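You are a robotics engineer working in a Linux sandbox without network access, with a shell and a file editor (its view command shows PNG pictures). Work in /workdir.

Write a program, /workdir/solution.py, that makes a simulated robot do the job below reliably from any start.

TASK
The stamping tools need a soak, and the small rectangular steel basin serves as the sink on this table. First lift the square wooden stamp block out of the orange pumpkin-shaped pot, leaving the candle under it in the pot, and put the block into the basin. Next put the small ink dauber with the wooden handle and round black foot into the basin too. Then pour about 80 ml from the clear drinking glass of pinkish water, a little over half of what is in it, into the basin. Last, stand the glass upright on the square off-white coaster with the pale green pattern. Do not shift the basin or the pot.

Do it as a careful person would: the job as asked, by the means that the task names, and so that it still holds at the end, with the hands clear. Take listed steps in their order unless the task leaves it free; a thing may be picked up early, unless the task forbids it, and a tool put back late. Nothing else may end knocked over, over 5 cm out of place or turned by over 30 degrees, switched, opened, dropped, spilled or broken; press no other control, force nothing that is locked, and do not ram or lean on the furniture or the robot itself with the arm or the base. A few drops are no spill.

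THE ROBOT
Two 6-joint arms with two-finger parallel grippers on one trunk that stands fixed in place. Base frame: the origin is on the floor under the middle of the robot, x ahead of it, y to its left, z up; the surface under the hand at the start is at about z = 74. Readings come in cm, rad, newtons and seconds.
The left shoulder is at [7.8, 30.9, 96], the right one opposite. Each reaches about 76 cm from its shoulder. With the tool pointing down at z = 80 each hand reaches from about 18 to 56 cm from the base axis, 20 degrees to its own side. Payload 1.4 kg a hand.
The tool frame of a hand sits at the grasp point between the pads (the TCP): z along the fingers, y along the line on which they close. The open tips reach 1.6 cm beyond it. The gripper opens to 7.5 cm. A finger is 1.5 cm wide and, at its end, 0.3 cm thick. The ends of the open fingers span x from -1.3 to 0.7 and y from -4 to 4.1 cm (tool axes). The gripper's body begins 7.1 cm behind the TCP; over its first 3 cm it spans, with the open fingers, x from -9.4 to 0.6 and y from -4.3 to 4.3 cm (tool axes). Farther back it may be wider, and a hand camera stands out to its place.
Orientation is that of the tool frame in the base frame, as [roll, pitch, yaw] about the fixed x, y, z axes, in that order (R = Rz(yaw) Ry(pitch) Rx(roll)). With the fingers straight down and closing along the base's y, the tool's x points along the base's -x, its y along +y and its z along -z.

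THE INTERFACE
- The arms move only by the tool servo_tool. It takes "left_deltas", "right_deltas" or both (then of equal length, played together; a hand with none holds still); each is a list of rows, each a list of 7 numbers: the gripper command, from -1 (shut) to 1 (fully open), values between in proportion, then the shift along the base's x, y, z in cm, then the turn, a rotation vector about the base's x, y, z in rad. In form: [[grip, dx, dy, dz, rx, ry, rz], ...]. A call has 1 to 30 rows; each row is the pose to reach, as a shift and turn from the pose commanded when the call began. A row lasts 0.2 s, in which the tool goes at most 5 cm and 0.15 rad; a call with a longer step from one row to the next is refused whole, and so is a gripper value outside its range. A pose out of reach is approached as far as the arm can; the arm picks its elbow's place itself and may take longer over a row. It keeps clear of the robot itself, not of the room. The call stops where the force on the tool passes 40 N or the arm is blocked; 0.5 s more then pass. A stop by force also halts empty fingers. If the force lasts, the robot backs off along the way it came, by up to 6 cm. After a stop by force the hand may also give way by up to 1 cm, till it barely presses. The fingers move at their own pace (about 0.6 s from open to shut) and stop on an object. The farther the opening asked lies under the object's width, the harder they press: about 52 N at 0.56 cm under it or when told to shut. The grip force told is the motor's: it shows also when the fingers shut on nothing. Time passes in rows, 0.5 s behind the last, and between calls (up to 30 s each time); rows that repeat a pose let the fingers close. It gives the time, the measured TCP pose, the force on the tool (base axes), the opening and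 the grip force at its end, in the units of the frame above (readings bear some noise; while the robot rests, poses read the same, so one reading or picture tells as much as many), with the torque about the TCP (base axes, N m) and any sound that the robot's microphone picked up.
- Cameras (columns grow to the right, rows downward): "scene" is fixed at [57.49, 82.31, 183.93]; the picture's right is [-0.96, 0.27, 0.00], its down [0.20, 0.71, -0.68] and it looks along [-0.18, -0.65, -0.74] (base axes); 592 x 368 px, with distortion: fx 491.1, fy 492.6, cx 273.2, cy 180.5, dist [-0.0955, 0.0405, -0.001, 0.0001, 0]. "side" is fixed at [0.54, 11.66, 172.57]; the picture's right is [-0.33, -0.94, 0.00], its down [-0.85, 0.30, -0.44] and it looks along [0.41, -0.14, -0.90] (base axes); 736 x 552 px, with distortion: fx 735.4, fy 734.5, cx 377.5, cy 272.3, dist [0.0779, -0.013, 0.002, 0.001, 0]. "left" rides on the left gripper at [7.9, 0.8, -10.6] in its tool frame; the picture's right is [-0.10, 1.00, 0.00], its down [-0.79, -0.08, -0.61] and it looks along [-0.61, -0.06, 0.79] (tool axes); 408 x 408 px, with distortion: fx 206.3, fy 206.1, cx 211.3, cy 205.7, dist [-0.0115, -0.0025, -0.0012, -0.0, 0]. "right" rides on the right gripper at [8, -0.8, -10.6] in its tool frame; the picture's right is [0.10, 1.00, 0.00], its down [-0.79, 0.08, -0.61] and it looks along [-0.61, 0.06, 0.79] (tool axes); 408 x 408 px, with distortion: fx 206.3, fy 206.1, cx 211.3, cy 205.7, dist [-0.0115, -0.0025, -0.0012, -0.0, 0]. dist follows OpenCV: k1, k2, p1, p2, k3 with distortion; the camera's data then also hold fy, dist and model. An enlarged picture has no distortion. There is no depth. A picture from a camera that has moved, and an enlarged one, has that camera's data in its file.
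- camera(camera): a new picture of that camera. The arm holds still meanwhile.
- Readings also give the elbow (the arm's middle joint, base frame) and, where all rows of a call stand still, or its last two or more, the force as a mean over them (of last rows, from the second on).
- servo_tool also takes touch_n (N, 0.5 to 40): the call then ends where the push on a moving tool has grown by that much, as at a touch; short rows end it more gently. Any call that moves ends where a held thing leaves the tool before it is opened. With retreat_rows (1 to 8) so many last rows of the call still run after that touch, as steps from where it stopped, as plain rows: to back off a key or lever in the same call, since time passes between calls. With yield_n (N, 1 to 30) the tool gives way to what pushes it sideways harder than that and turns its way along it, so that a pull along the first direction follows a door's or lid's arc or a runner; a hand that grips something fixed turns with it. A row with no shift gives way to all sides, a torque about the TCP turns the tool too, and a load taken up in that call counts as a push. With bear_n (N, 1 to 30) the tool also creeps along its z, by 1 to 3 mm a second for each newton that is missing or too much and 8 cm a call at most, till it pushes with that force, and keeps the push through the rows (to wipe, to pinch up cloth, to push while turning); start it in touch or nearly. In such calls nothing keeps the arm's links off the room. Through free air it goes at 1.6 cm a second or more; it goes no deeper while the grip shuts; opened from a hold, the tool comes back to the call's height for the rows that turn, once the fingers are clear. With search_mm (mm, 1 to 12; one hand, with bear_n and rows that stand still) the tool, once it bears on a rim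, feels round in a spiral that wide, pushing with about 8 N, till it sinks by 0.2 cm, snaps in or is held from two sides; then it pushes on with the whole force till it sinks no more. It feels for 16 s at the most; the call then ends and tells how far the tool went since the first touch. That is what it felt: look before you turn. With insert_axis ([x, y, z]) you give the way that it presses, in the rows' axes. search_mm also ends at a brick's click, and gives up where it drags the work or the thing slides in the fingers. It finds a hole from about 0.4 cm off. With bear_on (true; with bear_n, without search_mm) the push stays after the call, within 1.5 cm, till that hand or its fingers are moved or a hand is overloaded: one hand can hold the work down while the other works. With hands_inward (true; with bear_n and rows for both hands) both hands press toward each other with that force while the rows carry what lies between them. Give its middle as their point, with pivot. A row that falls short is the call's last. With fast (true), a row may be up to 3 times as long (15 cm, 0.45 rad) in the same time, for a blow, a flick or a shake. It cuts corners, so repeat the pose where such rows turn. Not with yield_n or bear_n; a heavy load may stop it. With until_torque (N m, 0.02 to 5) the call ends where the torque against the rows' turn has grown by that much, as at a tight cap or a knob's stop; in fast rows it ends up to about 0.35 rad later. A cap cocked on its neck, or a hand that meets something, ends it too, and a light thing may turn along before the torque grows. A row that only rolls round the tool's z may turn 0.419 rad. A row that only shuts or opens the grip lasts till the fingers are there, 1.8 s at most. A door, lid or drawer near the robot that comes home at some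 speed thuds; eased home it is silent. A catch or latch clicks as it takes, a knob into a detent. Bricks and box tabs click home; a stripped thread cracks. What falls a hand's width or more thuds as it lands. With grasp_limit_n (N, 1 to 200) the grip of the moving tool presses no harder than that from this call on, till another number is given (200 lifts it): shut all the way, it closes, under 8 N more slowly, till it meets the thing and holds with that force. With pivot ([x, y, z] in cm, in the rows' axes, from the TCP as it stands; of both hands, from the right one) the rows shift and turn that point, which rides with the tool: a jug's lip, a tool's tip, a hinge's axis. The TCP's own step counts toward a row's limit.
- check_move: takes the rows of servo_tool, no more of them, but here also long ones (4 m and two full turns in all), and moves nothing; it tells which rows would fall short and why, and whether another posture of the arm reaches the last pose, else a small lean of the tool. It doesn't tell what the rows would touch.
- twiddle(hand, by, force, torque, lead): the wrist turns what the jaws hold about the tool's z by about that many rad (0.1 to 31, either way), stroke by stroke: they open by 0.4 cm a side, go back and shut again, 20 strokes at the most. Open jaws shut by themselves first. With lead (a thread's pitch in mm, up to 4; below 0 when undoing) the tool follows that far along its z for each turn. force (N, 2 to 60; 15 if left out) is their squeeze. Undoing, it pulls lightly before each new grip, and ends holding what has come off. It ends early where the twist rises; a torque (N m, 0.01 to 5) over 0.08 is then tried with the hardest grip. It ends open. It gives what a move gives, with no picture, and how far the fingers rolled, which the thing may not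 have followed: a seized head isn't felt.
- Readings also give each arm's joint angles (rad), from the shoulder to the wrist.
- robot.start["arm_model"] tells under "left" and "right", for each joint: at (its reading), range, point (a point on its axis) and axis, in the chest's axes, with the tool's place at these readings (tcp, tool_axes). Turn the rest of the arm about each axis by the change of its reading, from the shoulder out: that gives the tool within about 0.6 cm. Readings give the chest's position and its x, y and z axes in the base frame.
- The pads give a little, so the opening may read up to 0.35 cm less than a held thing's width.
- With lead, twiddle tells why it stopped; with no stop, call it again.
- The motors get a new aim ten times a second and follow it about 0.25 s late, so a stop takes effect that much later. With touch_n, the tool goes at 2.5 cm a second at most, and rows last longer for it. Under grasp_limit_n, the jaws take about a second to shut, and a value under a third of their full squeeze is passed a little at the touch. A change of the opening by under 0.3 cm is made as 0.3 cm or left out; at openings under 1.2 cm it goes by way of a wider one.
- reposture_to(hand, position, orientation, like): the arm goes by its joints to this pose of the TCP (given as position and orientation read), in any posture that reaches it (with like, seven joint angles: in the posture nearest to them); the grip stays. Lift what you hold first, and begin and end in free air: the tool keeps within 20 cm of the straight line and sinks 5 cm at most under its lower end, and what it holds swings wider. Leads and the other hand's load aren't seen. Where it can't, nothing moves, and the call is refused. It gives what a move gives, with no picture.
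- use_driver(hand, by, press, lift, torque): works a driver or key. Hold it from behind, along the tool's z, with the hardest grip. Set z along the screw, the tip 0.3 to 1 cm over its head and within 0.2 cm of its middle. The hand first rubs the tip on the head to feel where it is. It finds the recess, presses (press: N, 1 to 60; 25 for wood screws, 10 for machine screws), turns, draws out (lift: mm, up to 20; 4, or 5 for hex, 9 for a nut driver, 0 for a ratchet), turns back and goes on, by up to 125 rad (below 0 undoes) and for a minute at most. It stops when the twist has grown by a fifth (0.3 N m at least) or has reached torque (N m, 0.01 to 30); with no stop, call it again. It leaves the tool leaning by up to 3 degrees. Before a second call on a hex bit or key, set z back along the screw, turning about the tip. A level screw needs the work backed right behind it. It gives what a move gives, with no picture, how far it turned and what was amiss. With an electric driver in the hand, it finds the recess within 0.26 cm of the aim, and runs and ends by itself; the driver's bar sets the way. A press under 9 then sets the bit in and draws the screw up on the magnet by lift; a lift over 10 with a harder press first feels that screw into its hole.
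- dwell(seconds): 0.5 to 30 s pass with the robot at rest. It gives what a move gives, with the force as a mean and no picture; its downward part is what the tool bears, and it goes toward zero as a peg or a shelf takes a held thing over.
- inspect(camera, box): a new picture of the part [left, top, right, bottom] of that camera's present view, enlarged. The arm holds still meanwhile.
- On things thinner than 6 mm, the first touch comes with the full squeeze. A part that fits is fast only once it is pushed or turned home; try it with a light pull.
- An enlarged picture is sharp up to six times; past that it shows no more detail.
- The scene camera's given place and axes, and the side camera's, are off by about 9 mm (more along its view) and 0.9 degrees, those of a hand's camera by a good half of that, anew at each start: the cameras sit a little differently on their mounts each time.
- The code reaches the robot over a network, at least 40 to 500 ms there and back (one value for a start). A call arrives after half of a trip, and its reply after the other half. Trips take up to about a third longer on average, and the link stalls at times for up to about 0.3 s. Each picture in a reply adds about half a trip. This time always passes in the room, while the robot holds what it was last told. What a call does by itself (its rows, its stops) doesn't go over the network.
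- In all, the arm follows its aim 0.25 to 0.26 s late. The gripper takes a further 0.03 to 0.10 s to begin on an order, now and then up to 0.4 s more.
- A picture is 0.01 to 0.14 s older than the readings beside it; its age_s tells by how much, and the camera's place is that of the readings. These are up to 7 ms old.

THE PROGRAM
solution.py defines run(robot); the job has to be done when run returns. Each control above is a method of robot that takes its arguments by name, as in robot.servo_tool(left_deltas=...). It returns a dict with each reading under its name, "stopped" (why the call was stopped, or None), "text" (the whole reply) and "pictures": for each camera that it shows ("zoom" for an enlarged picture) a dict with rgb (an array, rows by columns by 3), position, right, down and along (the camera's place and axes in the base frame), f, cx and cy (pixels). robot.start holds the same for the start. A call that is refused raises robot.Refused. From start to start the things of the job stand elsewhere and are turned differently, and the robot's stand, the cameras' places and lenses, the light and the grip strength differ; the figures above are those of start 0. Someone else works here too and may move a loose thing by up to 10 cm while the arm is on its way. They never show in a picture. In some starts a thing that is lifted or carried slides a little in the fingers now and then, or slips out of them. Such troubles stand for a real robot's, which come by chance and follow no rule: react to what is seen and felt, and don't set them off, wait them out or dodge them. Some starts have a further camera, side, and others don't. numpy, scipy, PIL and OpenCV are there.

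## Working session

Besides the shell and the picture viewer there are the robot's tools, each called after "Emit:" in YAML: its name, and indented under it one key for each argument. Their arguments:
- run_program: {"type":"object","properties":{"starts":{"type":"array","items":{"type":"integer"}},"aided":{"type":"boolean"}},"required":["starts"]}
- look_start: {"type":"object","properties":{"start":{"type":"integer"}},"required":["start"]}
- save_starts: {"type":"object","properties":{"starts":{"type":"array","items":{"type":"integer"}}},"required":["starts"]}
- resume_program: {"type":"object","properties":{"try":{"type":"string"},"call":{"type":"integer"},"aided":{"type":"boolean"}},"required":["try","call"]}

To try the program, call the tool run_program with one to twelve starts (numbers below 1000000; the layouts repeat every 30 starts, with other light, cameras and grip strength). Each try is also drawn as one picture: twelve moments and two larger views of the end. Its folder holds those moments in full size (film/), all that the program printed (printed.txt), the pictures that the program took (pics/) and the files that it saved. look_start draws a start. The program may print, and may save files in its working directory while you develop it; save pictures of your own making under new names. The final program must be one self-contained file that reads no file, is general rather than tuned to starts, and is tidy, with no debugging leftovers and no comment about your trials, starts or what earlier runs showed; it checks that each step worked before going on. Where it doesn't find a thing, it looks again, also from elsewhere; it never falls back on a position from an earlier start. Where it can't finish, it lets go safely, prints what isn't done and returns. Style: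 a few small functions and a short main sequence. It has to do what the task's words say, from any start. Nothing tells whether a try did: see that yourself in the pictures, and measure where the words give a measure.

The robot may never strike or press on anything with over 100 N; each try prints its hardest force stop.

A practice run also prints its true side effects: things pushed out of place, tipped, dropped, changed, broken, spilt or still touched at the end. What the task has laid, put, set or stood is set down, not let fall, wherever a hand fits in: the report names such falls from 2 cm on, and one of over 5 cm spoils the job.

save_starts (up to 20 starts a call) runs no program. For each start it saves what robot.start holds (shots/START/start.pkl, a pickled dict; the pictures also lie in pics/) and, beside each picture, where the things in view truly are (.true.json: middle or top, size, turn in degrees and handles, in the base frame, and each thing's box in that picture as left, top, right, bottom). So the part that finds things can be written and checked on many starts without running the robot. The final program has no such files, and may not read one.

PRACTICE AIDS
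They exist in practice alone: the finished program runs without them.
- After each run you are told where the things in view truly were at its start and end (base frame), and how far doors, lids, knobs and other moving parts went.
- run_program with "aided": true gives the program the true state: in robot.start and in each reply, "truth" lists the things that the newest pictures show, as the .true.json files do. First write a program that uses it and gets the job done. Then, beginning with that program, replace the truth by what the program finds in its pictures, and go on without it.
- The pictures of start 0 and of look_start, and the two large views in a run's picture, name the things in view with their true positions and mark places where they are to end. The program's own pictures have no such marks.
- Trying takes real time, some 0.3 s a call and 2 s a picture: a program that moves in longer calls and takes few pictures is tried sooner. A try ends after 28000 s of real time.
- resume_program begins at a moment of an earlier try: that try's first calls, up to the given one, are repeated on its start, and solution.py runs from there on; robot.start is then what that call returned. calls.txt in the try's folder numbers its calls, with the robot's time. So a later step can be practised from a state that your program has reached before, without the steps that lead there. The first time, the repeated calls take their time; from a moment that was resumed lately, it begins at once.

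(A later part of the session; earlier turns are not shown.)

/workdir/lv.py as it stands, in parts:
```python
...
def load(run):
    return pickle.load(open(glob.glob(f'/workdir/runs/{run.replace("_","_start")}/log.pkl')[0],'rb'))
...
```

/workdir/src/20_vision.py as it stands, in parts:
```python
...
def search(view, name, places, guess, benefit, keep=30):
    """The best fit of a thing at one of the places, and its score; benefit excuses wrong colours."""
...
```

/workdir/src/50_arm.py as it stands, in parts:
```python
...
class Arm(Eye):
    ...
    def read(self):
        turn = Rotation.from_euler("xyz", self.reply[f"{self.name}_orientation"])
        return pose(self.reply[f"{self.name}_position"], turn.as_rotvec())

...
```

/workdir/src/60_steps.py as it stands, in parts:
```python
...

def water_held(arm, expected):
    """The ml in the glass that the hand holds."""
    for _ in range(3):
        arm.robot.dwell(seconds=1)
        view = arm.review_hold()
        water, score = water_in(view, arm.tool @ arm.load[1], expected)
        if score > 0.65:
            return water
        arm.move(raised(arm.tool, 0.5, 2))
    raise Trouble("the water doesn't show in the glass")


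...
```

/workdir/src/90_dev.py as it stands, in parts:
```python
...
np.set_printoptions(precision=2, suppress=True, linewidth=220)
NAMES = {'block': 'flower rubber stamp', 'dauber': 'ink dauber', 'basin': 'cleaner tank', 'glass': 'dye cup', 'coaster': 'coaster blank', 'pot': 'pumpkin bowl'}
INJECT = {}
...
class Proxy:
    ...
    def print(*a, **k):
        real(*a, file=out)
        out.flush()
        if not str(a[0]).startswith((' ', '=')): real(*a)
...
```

```bash
cd /workdir && cat > e5.py <<'E'
from lv import *
import re
for r in sys.argv[1:]:
    d=r; r=r.split('/')[1].replace('start','')
    L=load(r)
    T=[(e['step'],e['truth']) for e in L if e['truth'].get('flower rubber stamp')]
    i=[k for k,(s,t) in enumerate(T) if s and s.startswith('water_held')]
    if not i: continue
    b,a=T[i[0]][1],T[i[-1]][1]
    done=re.search(r'with (\d+) ml',open(d.replace('pkl','txt')).read())
    z=lambda t:t['flower rubber stamp']['centre'][2]
    print(r,'block %.2f -> %.2f rise %.2f'%(z(b),z(a),z(a)-z(b)),'dauber %.1f'%a.get('ink dauber',{'centre':[0,0,0]})['centre'][2],done and done[1])
print(a['dye cup'],a['cleaner tank'])
E
python e5.py runs/03[45]*/log.pkl runs/02[03]*/log.pkl
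```

```text
034_119 block 76.30 -> 76.30 rise 0.00 dauber 77.9 None
034_310 block 76.30 -> 77.00 rise 0.70 dauber 77.9 79
034_313 block 76.30 -> 76.90 rise 0.60 dauber 77.9 81
034_56 block 76.30 -> 76.90 rise 0.60 dauber 77.9 80
035_119 block 76.30 -> 77.00 rise 0.70 dauber 76.9 85
035_149 block 76.30 -> 76.90 rise 0.60 dauber 76.8 78
035_41 block 76.30 -> 76.90 rise 0.60 dauber 77.9 80
035_52 block 76.30 -> 76.80 rise 0.50 dauber 77.9 75
035_53 block 76.30 -> 76.90 rise 0.60 dauber 77.9 80
020_41 block 76.30 -> 76.90 rise 0.60 dauber 77.9 75
020_42 block 76.30 -> 76.90 rise 0.60 dauber 77.9 84
020_43 block 76.30 -> 76.90 rise 0.60 dauber 77.9 83
020_44 block 76.30 -> 76.90 rise 0.60 dauber 76.8 77
020_45 block 76.30 -> 76.90 rise 0.60 dauber 76.8 80
020_46 block 76.30 -> 76.90 rise 0.60 dauber 77.9 78
020_47 block 76.30 -> 76.90 rise 0.60 dauber 77.9 80
020_48 block 76.30 -> 76.90 rise 0.60 dauber 76.8 80
020_49 block 76.30 -> 76.90 rise 0.60 dauber 76.8 77
023_40 block 76.30 -> 76.90 rise 0.60 dauber 77.9 76
023_50 block 76.30 -> 76.90 rise 0.60 dauber 77.9 78
023_51 block 76.30 -> 76.90 rise 0.60 dauber 77.9 81
023_52 block 76.30 -> 76.90 rise 0.60 dauber 77.9 80
023_53 block 76.30 -> 77.00 rise 0.70 dauber 77.9 88
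023_54 block 76.30 -> 76.90 rise 0.60 dauber 77.9 81
023_55 block 76.30 -> 76.90 rise 0.60 dauber 77.9 83
023_56 block 76.30 -> 76.90 rise 0.60 dauber 77.9 80
{'name': 'dye cup', 'centre': [58.2, -4.5, 87.3], 'size': [8.0, 7.8, 9.2], 'yaw': -31.0, 'tilt': 0, 'foot_top_z': [82.6, 91.9]} {'name': 'cleaner tank', 'centre': [57.2, -6.1, 77.0], 'size': [15.0, 10.0, 6.0], 'yaw': 154.0, 'tilt': 0, 'foot_top_z': [74.0, 80.0]}
```

```bash
cd /workdir && cat > m2.py <<'E'
import sys,glob
from PIL import Image, ImageDraw
ds=sorted(glob.glob(f'runs/{sys.argv[1]}_*'))
W,H=400,300
out=Image.new('RGB',(4*W,-(-len(ds)//4)*H))
for k,d in enumerate(ds):
    im=Image.open(sorted(glob.glob(d+'/film/*.png'))[-1]); w,h=im.size
    im=im.crop((int(.25*w),int(.1*h),int(.92*w),h)).resize((W,H)); ImageDraw.Draw(im).text((4,4),d[5:],fill='yellow'); out.paste(im,(k%4*W,k//4*H))
out.save('v/ends.png')
E
python m2.py 036
```

```text
(no output)
```

View /workdir/v/ends.png

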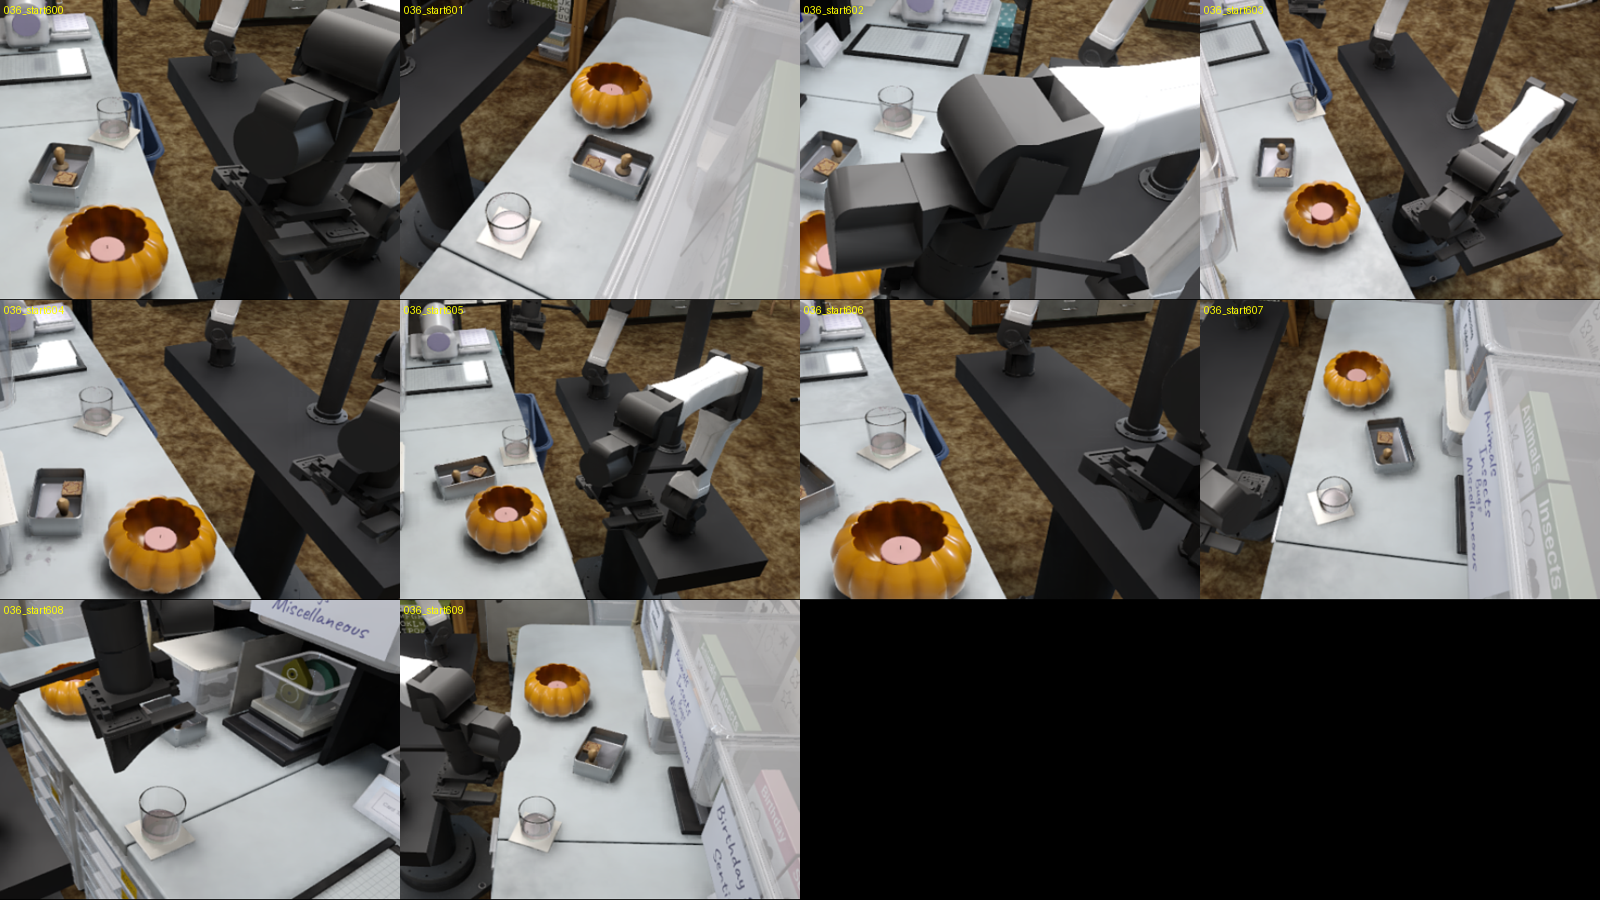

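Emit:
run_program:
  starts: [610,611,612,613,614,615,616,617,618,619]

```text
start 610: the program ran to its end; ended at 287 s after 190 calls; force stops 0; side effects: none; picture: runs/037_start610/film.png
truly, at the start (base frame, cm): flower rubber stamp middle [42.0, 20.0, 82.7], turned 0.0 degrees; cleaner tank middle [45.5, -4.9, 77.0], turned -155.0 degrees; ink dauber middle [38.3, 7.0, 77.5], turned 75.0 degrees; dye cup middle [56.2, -31.7, 78.6], turned 53.0 degrees; coaster blank middle [39.8, -30.0, 74.3], turned -49.0 degrees; pumpkin bowl middle [42.0, 20.0, 79.8], turned 0.0 degrees; pillar candle middle [42.0, 20.0, 78.0], turned 0.0 degrees; stamp set middle [64.8, -27.4, 119.1], turned -90.0 degrees; folder wallet middle [63.8, -1.2, 116.7], turned -90.0 degrees; right paper tower top drawer middle [45.7, -25.3, 61.2], slid to 0.0 (shut 0.0, open 27.0)
truly, at the end (base frame, cm): flower rubber stamp middle [43.0, -3.2, 76.9], turned -66.0 degrees; cleaner tank middle [45.5, -4.9, 77.0], turned -155.0 degrees; ink dauber middle [48.0, -2.3, 77.9], turned 34.0 degrees; dye cup middle [40.5, -30.0, 79.2], turned -22.0 degrees; coaster blank middle [39.8, -30.0, 74.3], turned -49.0 degrees; pumpkin bowl middle [42.0, 20.0, 79.8], turned 0.0 degrees; pillar candle middle [42.0, 20.0, 78.0], turned 0.0 degrees; stamp set middle [64.8, -40.2, 119.1], turned -90.0 degrees; stamp set middle [64.8, -27.4, 119.1], turned -90.0 degrees
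truly, parts that move: right paper tower top drawer slides from 0 (shut) to 270 (open) mm: 0 at the start, 0 to 0 on the way, 0 at the end; left paper tower top drawer slides from 0 (shut) to 270 (open) mm: 0 at the start, 0 to 0 on the way, 0 at the end; left paper tower fifth drawer slides from 0 (shut) to 270 (open) mm: 0 at the start, 0 to 0 on the way, 0 at the end; right paper tower sixth drawer slides from 0 (shut) to 270 (open) mm: 0 at the start, 0 to 0 on the way, 0 at the end; right paper tower fifth drawer slides from 0 (shut) to 270 (open) mm: 0 at the start, 0 to 0 on the way, 0 at the end; stamping platform lid turns from 0 (shut) to 125 (open) degrees: -0 at the start, -0 to -0 on the way, -0 at the end
Done, with 77 ml poured.

start 611: the program ran to its end; ended at 309 s after 192 calls; force stops 0; side effects: none; picture: runs/037_start611/film.png
truly, at the start (base frame, cm): flower rubber stamp middle [42.0, 20.0, 82.7], turned 0.0 degrees; cleaner tank middle [48.4, 1.4, 77.0], turned 178.0 degrees; ink dauber middle [35.2, -8.6, 77.5], turned 108.0 degrees; dye cup middle [61.7, -11.8, 78.6], turned 104.0 degrees; coaster blank middle [46.8, -13.2, 74.3], turned -135.0 degrees; pumpkin bowl middle [42.0, 20.0, 79.8], turned 0.0 degrees; pillar candle middle [42.0, 20.0, 78.0], turned 0.0 degrees; folder wallet middle [63.8, -1.2, 116.7], turned -90.0 degrees; note block middle [67.8, 7.0, 81.1], turned -90.0 degrees; paper pad middle [44.9, 18.9, 60.2], turned -90.0 degrees; left paper tower top drawer middle [45.8, 19.3, 60.2], slid to 0.0 (shut 0.0, open 27.0)
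truly, at the end (base frame, cm): flower rubber stamp middle [44.7, 0.7, 76.9], turned -1.0 degrees; cleaner tank middle [48.4, 1.4, 77.0], turned 178.0 degrees; ink dauber middle [52.0, 0.0, 77.9], turned 144.0 degrees; dye cup middle [47.4, -13.0, 79.2], turned 123.0 degrees; coaster blank middle [46.8, -13.2, 74.3], turned -135.0 degrees; pumpkin bowl middle [42.0, 20.0, 79.8], turned 0.0 degrees; pillar candle middle [42.0, 20.0, 78.0], turned 0.0 degrees; stamp set middle [64.8, -40.2, 119.1], turned -90.0 degrees
truly, parts that move: left paper tower top drawer slides from 0 (shut) to 270 (open) mm: 0 at the start, 0 to 0 on the way, 0 at the end; left paper tower fifth drawer slides from 0 (shut) to 270 (open) mm: 0 at the start, 0 to 0 on the way, 0 at the end; right paper tower top drawer slides from 0 (shut) to 270 (open) mm: 0 at the start, 0 to 0 on the way, 0 at the end; right paper tower sixth drawer slides from 0 (shut) to 270 (open) mm: 0 at the start, 0 to 0 on the way, 0 at the end; right paper tower fifth drawer slides from 0 (shut) to 270 (open) mm: 0 at the start, 0 to 0 on the way, 0 at the end
Done, with 87 ml poured.

start 612: the program ran to its end; ended at 322 s after 192 calls; force stops 0; side effects: none; picture: runs/037_start612/film.png
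truly, at the start (base frame, cm): flower rubber stamp middle [42.0, 25.0, 82.7], turned 0.0 degrees; cleaner tank middle [47.5, 8.2, 77.0], turned -175.0 degrees; ink dauber middle [32.3, 1.3, 77.5], turned -33.0 degrees; dye cup middle [61.2, -25.1, 78.6], turned -145.0 degrees; coaster blank middle [37.9, -27.9, 74.3], turned -167.0 degrees; pumpkin bowl middle [42.0, 25.0, 79.8], turned 0.0 degrees; pillar candle middle [42.0, 25.0, 78.0], turned 0.0 degrees; folder wallet middle [63.8, 3.8, 116.7], turned -90.0 degrees; stamp set middle [64.8, -22.4, 119.1], turned -90.0 degrees
truly, at the end (base frame, cm): flower rubber stamp middle [43.4, 9.2, 76.9], turned 46.0 degrees; cleaner tank middle [47.5, 8.2, 77.0], turned -175.0 degrees; ink dauber middle [51.1, 5.7, 76.8], turned 90.0 degrees; dye cup middle [38.4, -28.0, 79.2], turned -97.0 degrees; coaster blank middle [37.9, -27.9, 74.3], turned -167.0 degrees; pumpkin bowl middle [42.0, 25.0, 79.8], turned 0.0 degrees; pillar candle middle [42.0, 25.0, 78.0], turned 0.0 degrees; stamp set middle [64.8, -35.2, 119.1], turned -90.0 degrees
truly, parts that move: left paper tower top drawer slides from 0 (shut) to 270 (open) mm: 0 at the start, 0 to 0 on the way, 0 at the end; left paper tower fifth drawer slides from 0 (shut) to 270 (open) mm: 0 at the start, 0 to 0 on the way, 0 at the end; right paper tower top drawer slides from 0 (shut) to 270 (open) mm: 0 at the start, 0 to 0 on the way, 0 at the end; right paper tower sixth drawer slides from 0 (shut) to 270 (open) mm: 0 at the start, 0 to 0 on the way, 0 at the end; left paper tower fourth drawer slides from 0 (shut) to 270 (open) mm: 0 at the start, 0 to 0 on the way, 0 at the end; right paper tower fifth drawer slides from 0 (shut) to 270 (open) mm: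 0 at the start, 0 to 0 on the way, 0 at the end; stamping platform lid turns from 0 (shut) to 125 (open) degrees: -0 at the start, -0 to -0 on the way, -0 at the end
Done, with 80 ml poured.

start 613: the program ran to its end; ended at 345 s after 195 calls; force stops 0; side effects: none; picture: runs/037_start613/film.png
truly, at the start (base frame, cm): flower rubber stamp middle [47.0, 20.0, 82.7], turned 0.0 degrees; cleaner tank middle [55.8, -4.8, 77.0], turned 104.0 degrees; ink dauber middle [45.4, 7.5, 77.5], turned -93.0 degrees; dye cup middle [63.9, -31.3, 78.6], turned -62.0 degrees; coaster blank middle [38.2, -22.5, 74.3], turned 42.0 degrees; pumpkin bowl middle [47.0, 20.0, 79.8], turned 0.0 degrees; pillar candle middle [47.0, 20.0, 78.0], turned 0.0 degrees
truly, at the end (base frame, cm): flower rubber stamp middle [54.5, -3.2, 76.9], turned -15.0 degrees; cleaner tank middle [55.8, -4.8, 77.0], turned 104.0 degrees; ink dauber middle [55.3, -8.8, 77.9], turned -162.0 degrees; dye cup middle [39.1, -22.4, 79.2], turned -93.0 degrees; coaster blank middle [38.3, -22.5, 74.3], turned 42.0 degrees; pumpkin bowl middle [47.0, 20.0, 79.8], turned 0.0 degrees; pillar candle middle [47.0, 20.0, 78.0], turned 0.0 degrees
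truly, parts that move: left paper tower top drawer slides from 0 (shut) to 270 (open) mm: 0 at the start, 0 to 0 on the way, 0 at the end; left paper tower fifth drawer slides from 0 (shut) to 270 (open) mm: 0 at the start, 0 to 0 on the way, 0 at the end; right paper tower top drawer slides from 0 (shut) to 270 (open) mm: 0 at the start, 0 to 0 on the way, 0 at the end; right paper tower sixth drawer slides from 0 (shut) to 270 (open) mm: 0 at the start, 0 to 0 on the way, 0 at the end; right paper tower fifth drawer slides from 0 (shut) to 270 (open) mm: 0 at the start, 0 to 0 on the way, 0 at the end
Done, with 81 ml poured.

start 614: the program ran to its end; ended at 293 s after 190 calls; force stops 0; side effects: none; picture: runs/037_start614/film.png
truly, at the start (base frame, cm): flower rubber stamp middle [42.0, 20.0, 82.7], turned 0.0 degrees; cleaner tank middle [52.6, 1.2, 77.0], turned -12.0 degrees; ink dauber middle [38.9, -7.6, 77.5], turned 150.0 degrees; dye cup middle [54.5, -15.3, 78.6], turned -71.0 degrees; coaster blank middle [35.2, -17.2, 74.3], turned -168.0 degrees; pumpkin bowl middle [42.0, 20.0, 79.8], turned 0.0 degrees; pillar candle middle [42.0, 20.0, 78.0], turned 0.0 degrees; stamp set middle [64.8, -27.4, 119.1], turned -90.0 degrees; folder wallet middle [63.8, -1.2, 116.7], turned -90.0 degrees; right paper tower top drawer middle [45.7, -25.3, 61.2], slid to 0.0 (shut 0.0, open 27.0)
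truly, at the end (base frame, cm): flower rubber stamp middle [47.8, 2.0, 77.0], turned -11.0 degrees; cleaner tank middle [52.6, 1.2, 77.0], turned -12.0 degrees; ink dauber middle [55.6, -1.4, 76.8], turned 86.0 degrees; dye cup middle [35.2, -17.4, 79.2], turned -17.0 degrees; coaster blank middle [35.3, -17.1, 74.3], turned -168.0 degrees; pumpkin bowl middle [42.0, 20.0, 79.8], turned 0.0 degrees; pillar candle middle [42.0, 20.0, 78.0], turned 0.0 degrees; stamp set middle [64.8, -40.2, 119.1], turned -90.0 degrees
truly, parts that move: right paper tower top drawer slides from 0 (shut) to 270 (open) mm: 0 at the start, 0 to 0 on the way, 0 at the end; left paper tower top drawer slides from 0 (shut) to 270 (open) mm: 0 at the start, 0 to 0 on the way, 0 at the end; left paper tower fifth drawer slides from 0 (shut) to 270 (open) mm: 0 at the start, 0 to 0 on the way, 0 at the end; right paper tower sixth drawer slides from 0 (shut) to 270 (open) mm: 0 at the start, 0 to 0 on the way, 0 at the end; right paper tower fifth drawer slides from 0 (shut) to 270 (open) mm: 0 at the start, 0 to 0 on the way, 0 at the end
Done, with 80 ml poured.

start 615: the program ran to its end; ended at 422 s after 237 calls; force stops 0; side effects: none; picture: runs/037_start615/film.png
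truly, at the start (base frame, cm): flower rubber stamp middle [42.0, 20.0, 82.7], turned 0.0 degrees; cleaner tank middle [54.9, -0.9, 77.0], turned 12.0 degrees; ink dauber middle [40.6, 0.0, 77.5], turned -155.0 degrees; dye cup middle [61.1, -23.2, 78.6], turned -72.0 degrees; coaster blank middle [45.7, -31.5, 74.3], turned -128.0 degrees; pumpkin bowl middle [42.0, 20.0, 79.8], turned 0.0 degrees; pillar candle middle [42.0, 20.0, 78.0], turned 0.0 degrees; stamp set middle [64.8, -27.4, 119.1], turned -90.0 degrees; folder wallet middle [63.8, -1.2, 116.7], turned -90.0 degrees; right paper tower top drawer middle [45.7, -25.3, 61.2], slid to 0.0 (shut 0.0, open 27.0)
truly, at the end (base frame, cm): flower rubber stamp middle [53.1, -2.0, 76.8], turned -82.0 degrees; cleaner tank middle [54.9, -0.9, 77.0], turned 12.0 degrees; ink dauber middle [56.8, 1.0, 77.9], turned -178.0 degrees; dye cup middle [46.2, -31.4, 79.2], turned -57.0 degrees; coaster blank middle [45.7, -31.5, 74.3], turned -128.0 degrees; pumpkin bowl middle [42.0, 20.0, 79.8], turned 0.0 degrees; pillar candle middle [42.0, 20.0, 78.0], turned 0.0 degrees; stamp set middle [64.8, -40.2, 119.1], turned -90.0 degrees; stamp set middle [64.8, -27.4, 119.1], turned -90.0 degrees
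truly, parts that move: right paper tower top drawer slides from 0 (shut) to 270 (open) mm: 0 at the start, 0 to 0 on the way, 0 at the end; left paper tower top drawer slides from 0 (shut) to 270 (open) mm: 0 at the start, 0 to 0 on the way, 0 at the end; left paper tower fifth drawer slides from 0 (shut) to 270 (open) mm: 0 at the start, 0 to 0 on the way, 0 at the end; stamping platform lid turns from 0 (shut) to 125 (open) degrees: -0 at the start, -0 to -0 on the way, -0 at the end
Setback: the glass slipped out of the fingers
Setback: the glass is not where it was
Done, with 75 ml poured.

start 616: the program ran to its end; ended at 324 s after 187 calls; force stops 0; side effects: none; picture: runs/037_start616/film.png
truly, at the start (base frame, cm): flower rubber stamp middle [42.0, 25.0, 82.7], turned 0.0 degrees; cleaner tank middle [48.0, 8.6, 77.0], turned 177.0 degrees; ink dauber middle [41.6, -5.1, 77.5], turned -53.0 degrees; dye cup middle [56.7, -24.7, 78.6], turned 9.0 degrees; coaster blank middle [38.7, -22.9, 74.3], turned -67.0 degrees; pumpkin bowl middle [42.0, 25.0, 79.8], turned 0.0 degrees; pillar candle middle [42.0, 25.0, 78.0], turned 0.0 degrees; folder wallet middle [63.8, 3.8, 116.7], turned -90.0 degrees; stamp set middle [64.8, -22.4, 119.1], turned -90.0 degrees
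truly, at the end (base frame, cm): flower rubber stamp middle [48.8, 8.1, 76.9], turned -1.0 degrees; cleaner tank middle [48.0, 8.6, 77.0], turned 177.0 degrees; ink dauber middle [44.3, 7.6, 77.9], turned -25.0 degrees; dye cup middle [39.1, -23.0, 79.2], turned 84.0 degrees; coaster blank middle [38.7, -22.9, 74.3], turned -67.0 degrees; pumpkin bowl middle [42.0, 25.0, 79.8], turned 0.0 degrees; pillar candle middle [42.0, 25.0, 78.0], turned 0.0 degrees; stamp set middle [64.8, -35.2, 119.1], turned -90.0 degrees
truly, parts that move: left paper tower top drawer slides from 0 (shut) to 270 (open) mm: 0 at the start, 0 to 0 on the way, 0 at the end; left paper tower fifth drawer slides from 0 (shut) to 270 (open) mm: 0 at the start, 0 to 0 on the way, 0 at the end; right paper tower top drawer slides from 0 (shut) to 270 (open) mm: 0 at the start, 0 to 0 on the way, 0 at the end; right paper tower sixth drawer slides from 0 (shut) to 270 (open) mm: 0 at the start, 0 to 0 on the way, 0 at the end; stamping platform lid turns from 0 (shut) to 125 (open) degrees: -0 at the start, -0 to -0 on the way, -0 at the end
Done, with 82 ml poured.

start 617: the program ran to its end; ended at 283 s after 191 calls; force stops 0; side effects: none; picture: runs/037_start617/film.png
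truly, at the start (base frame, cm): flower rubber stamp middle [42.0, 15.0, 82.7], turned 0.0 degrees; cleaner tank middle [51.7, -10.3, 77.0], turned -179.0 degrees; ink dauber middle [38.9, -7.7, 77.5], turned 87.0 degrees; dye cup middle [49.9, -23.9, 78.6], turned 138.0 degrees; coaster blank middle [33.4, -34.4, 74.3], turned -72.0 degrees; pumpkin bowl middle [42.0, 15.0, 79.8], turned 0.0 degrees; pillar candle middle [42.0, 15.0, 78.0], turned 0.0 degrees; stamp set middle [64.8, -32.4, 119.1], turned -90.0 degrees; folder wallet middle [63.8, -6.2, 116.7], turned -90.0 degrees
truly, at the end (base frame, cm): flower rubber stamp middle [49.2, -12.1, 76.9], turned -50.0 degrees; cleaner tank middle [51.7, -10.3, 77.0], turned -179.0 degrees; ink dauber middle [54.4, -9.0, 77.9], turned 65.0 degrees; dye cup middle [33.7, -34.9, 79.2], turned 159.0 degrees; coaster blank middle [33.4, -34.4, 74.3], turned -72.0 degrees; pumpkin bowl middle [42.0, 15.0, 79.8], turned 0.0 degrees; pillar candle middle [42.0, 15.0, 78.0], turned 0.0 degrees; stamp set middle [64.8, -32.4, 119.1], turned -90.0 degrees
truly, parts that move: left paper tower top drawer slides from 0 (shut) to 270 (open) mm: 0 at the start, 0 to 0 on the way, 0 at the end; left paper tower fifth drawer slides from 0 (shut) to 270 (open) mm: 0 at the start, 0 to 0 on the way, 0 at the end; right paper tower top drawer slides from 0 (shut) to 270 (open) mm: 0 at the start, 0 to 0 on the way, 0 at the end; right paper tower sixth drawer slides from 0 (shut) to 270 (open) mm: 0 at the start, 0 to 0 on the way, 0 at the end; right paper tower fifth drawer slides from 0 (shut) to 270 (open) mm: 0 at the start, 0 to 0 on the way, 0 at the end; stamping platform lid turns from 0 (shut) to 125 (open) degrees: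 -0 at the start, -0 to -0 on the way, -0 at the end
Done, with 80 ml poured.

start 618: the program ran to its end; ended at 338 s after 227 calls; force stops 0; side effects: none; picture: runs/037_start618/film.png
truly, at the start (base frame, cm): flower rubber stamp middle [47.0, 20.0, 82.7], turned 0.0 degrees; cleaner tank middle [55.0, 1.1, 77.0], turned 158.0 degrees; ink dauber middle [42.0, 4.8, 77.5], turned 58.0 degrees; dye cup middle [58.5, -13.3, 78.6], turned 47.0 degrees; coaster blank middle [39.9, -27.4, 74.3], turned -77.0 degrees; pumpkin bowl middle [47.0, 20.0, 79.8], turned 0.0 degrees; pillar candle middle [47.0, 20.0, 78.0], turned 0.0 degrees
truly, at the end (base frame, cm): flower rubber stamp middle [49.6, 0.9, 76.9], turned -24.0 degrees; cleaner tank middle [55.0, 1.1, 77.0], turned 158.0 degrees; ink dauber middle [58.9, 1.5, 76.8], turned 26.0 degrees; dye cup middle [40.2, -27.2, 79.2], turned 50.0 degrees; coaster blank middle [39.9, -27.4, 74.3], turned -78.0 degrees; pumpkin bowl middle [47.0, 20.0, 79.8], turned 0.0 degrees; pillar candle middle [47.0, 20.0, 78.0], turned 0.0 degrees
truly, parts that move: left paper tower top drawer slides from 0 (shut) to 270 (open) mm: 0 at the start, 0 to 0 on the way, 0 at the end; left paper tower fifth drawer slides from 0 (shut) to 270 (open) mm: 0 at the start, 0 to 0 on the way, 0 at the end; left paper tower fourth drawer slides from 0 (shut) to 270 (open) mm: 0 at the start, 0 to 0 on the way, 0 at the end; right paper tower top drawer slides from 0 (shut) to 270 (open) mm: 0 at the start, 0 to 0 on the way, 0 at the end; right paper tower sixth drawer slides from 0 (shut) to 270 (open) mm: 0 at the start, 0 to 0 on the way, 0 at the end; stamping platform lid turns from 0 (shut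) to 125 (open) degrees: -0 at the start, -0 to -0 on the way, -0 at the end
Setback: the glass slid in the fingers and has to be taken anew
Done, with 80 ml poured.

start 619: the program ran to its end; ended at 304 s after 201 calls; force stops 0; side effects: none; picture: runs/037_start619/film.png
truly, at the start (base frame, cm): flower rubber stamp middle [47.0, 15.0, 82.7], turned 0.0 degrees; cleaner tank middle [62.7, -4.5, 77.0], turned 88.0 degrees; ink dauber middle [45.9, -0.8, 77.5], turned 114.0 degrees; dye cup middle [58.7, -19.8, 78.6], turned 149.0 degrees; coaster blank middle [42.1, -34.2, 74.3], turned -70.0 degrees; pumpkin bowl middle [47.0, 15.0, 79.8], turned 0.0 degrees; pillar candle middle [47.0, 15.0, 78.0], turned 0.0 degrees; folder wallet middle [68.8, -6.2, 116.7], turned -90.0 degrees
truly, at the end (base frame, cm): flower rubber stamp middle [63.2, -1.3, 76.9], turned -20.0 degrees; cleaner tank middle [62.7, -4.1, 77.0], turned 87.0 degrees; ink dauber middle [61.6, -8.0, 77.9], turned 75.0 degrees; dye cup middle [42.7, -34.6, 79.2], turned 107.0 degrees; coaster blank middle [42.4, -34.3, 74.3], turned -70.0 degrees; pumpkin bowl middle [47.0, 15.0, 79.8], turned 0.0 degrees; pillar candle middle [47.0, 15.0, 78.0], turned 0.0 degrees
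truly, parts that move: left paper tower top drawer slides from 0 (shut) to 270 (open) mm: 0 at the start, 0 to 0 on the way, 0 at the end; left paper tower fifth drawer slides from 0 (shut) to 270 (open) mm: 0 at the start, 0 to 0 on the way, 0 at the end; right paper tower top drawer slides from 0 (shut) to 270 (open) mm: 0 at the start, 0 to 0 on the way, 0 at the end; right paper tower sixth drawer slides from 0 (shut) to 270 (open) mm: 0 at the start, 0 to 0 on the way, 0 at the end; stamping platform lid turns from 0 (shut) to 125 (open) degrees: -0 at the start, -0 to -0 on the way, -0 at the end; right paper tower fifth drawer slides from 0 (shut) to 270 (open) mm: 0 at the start, 0 to 0 on the way, 0 at the end
Done, with 80 ml poured.
```

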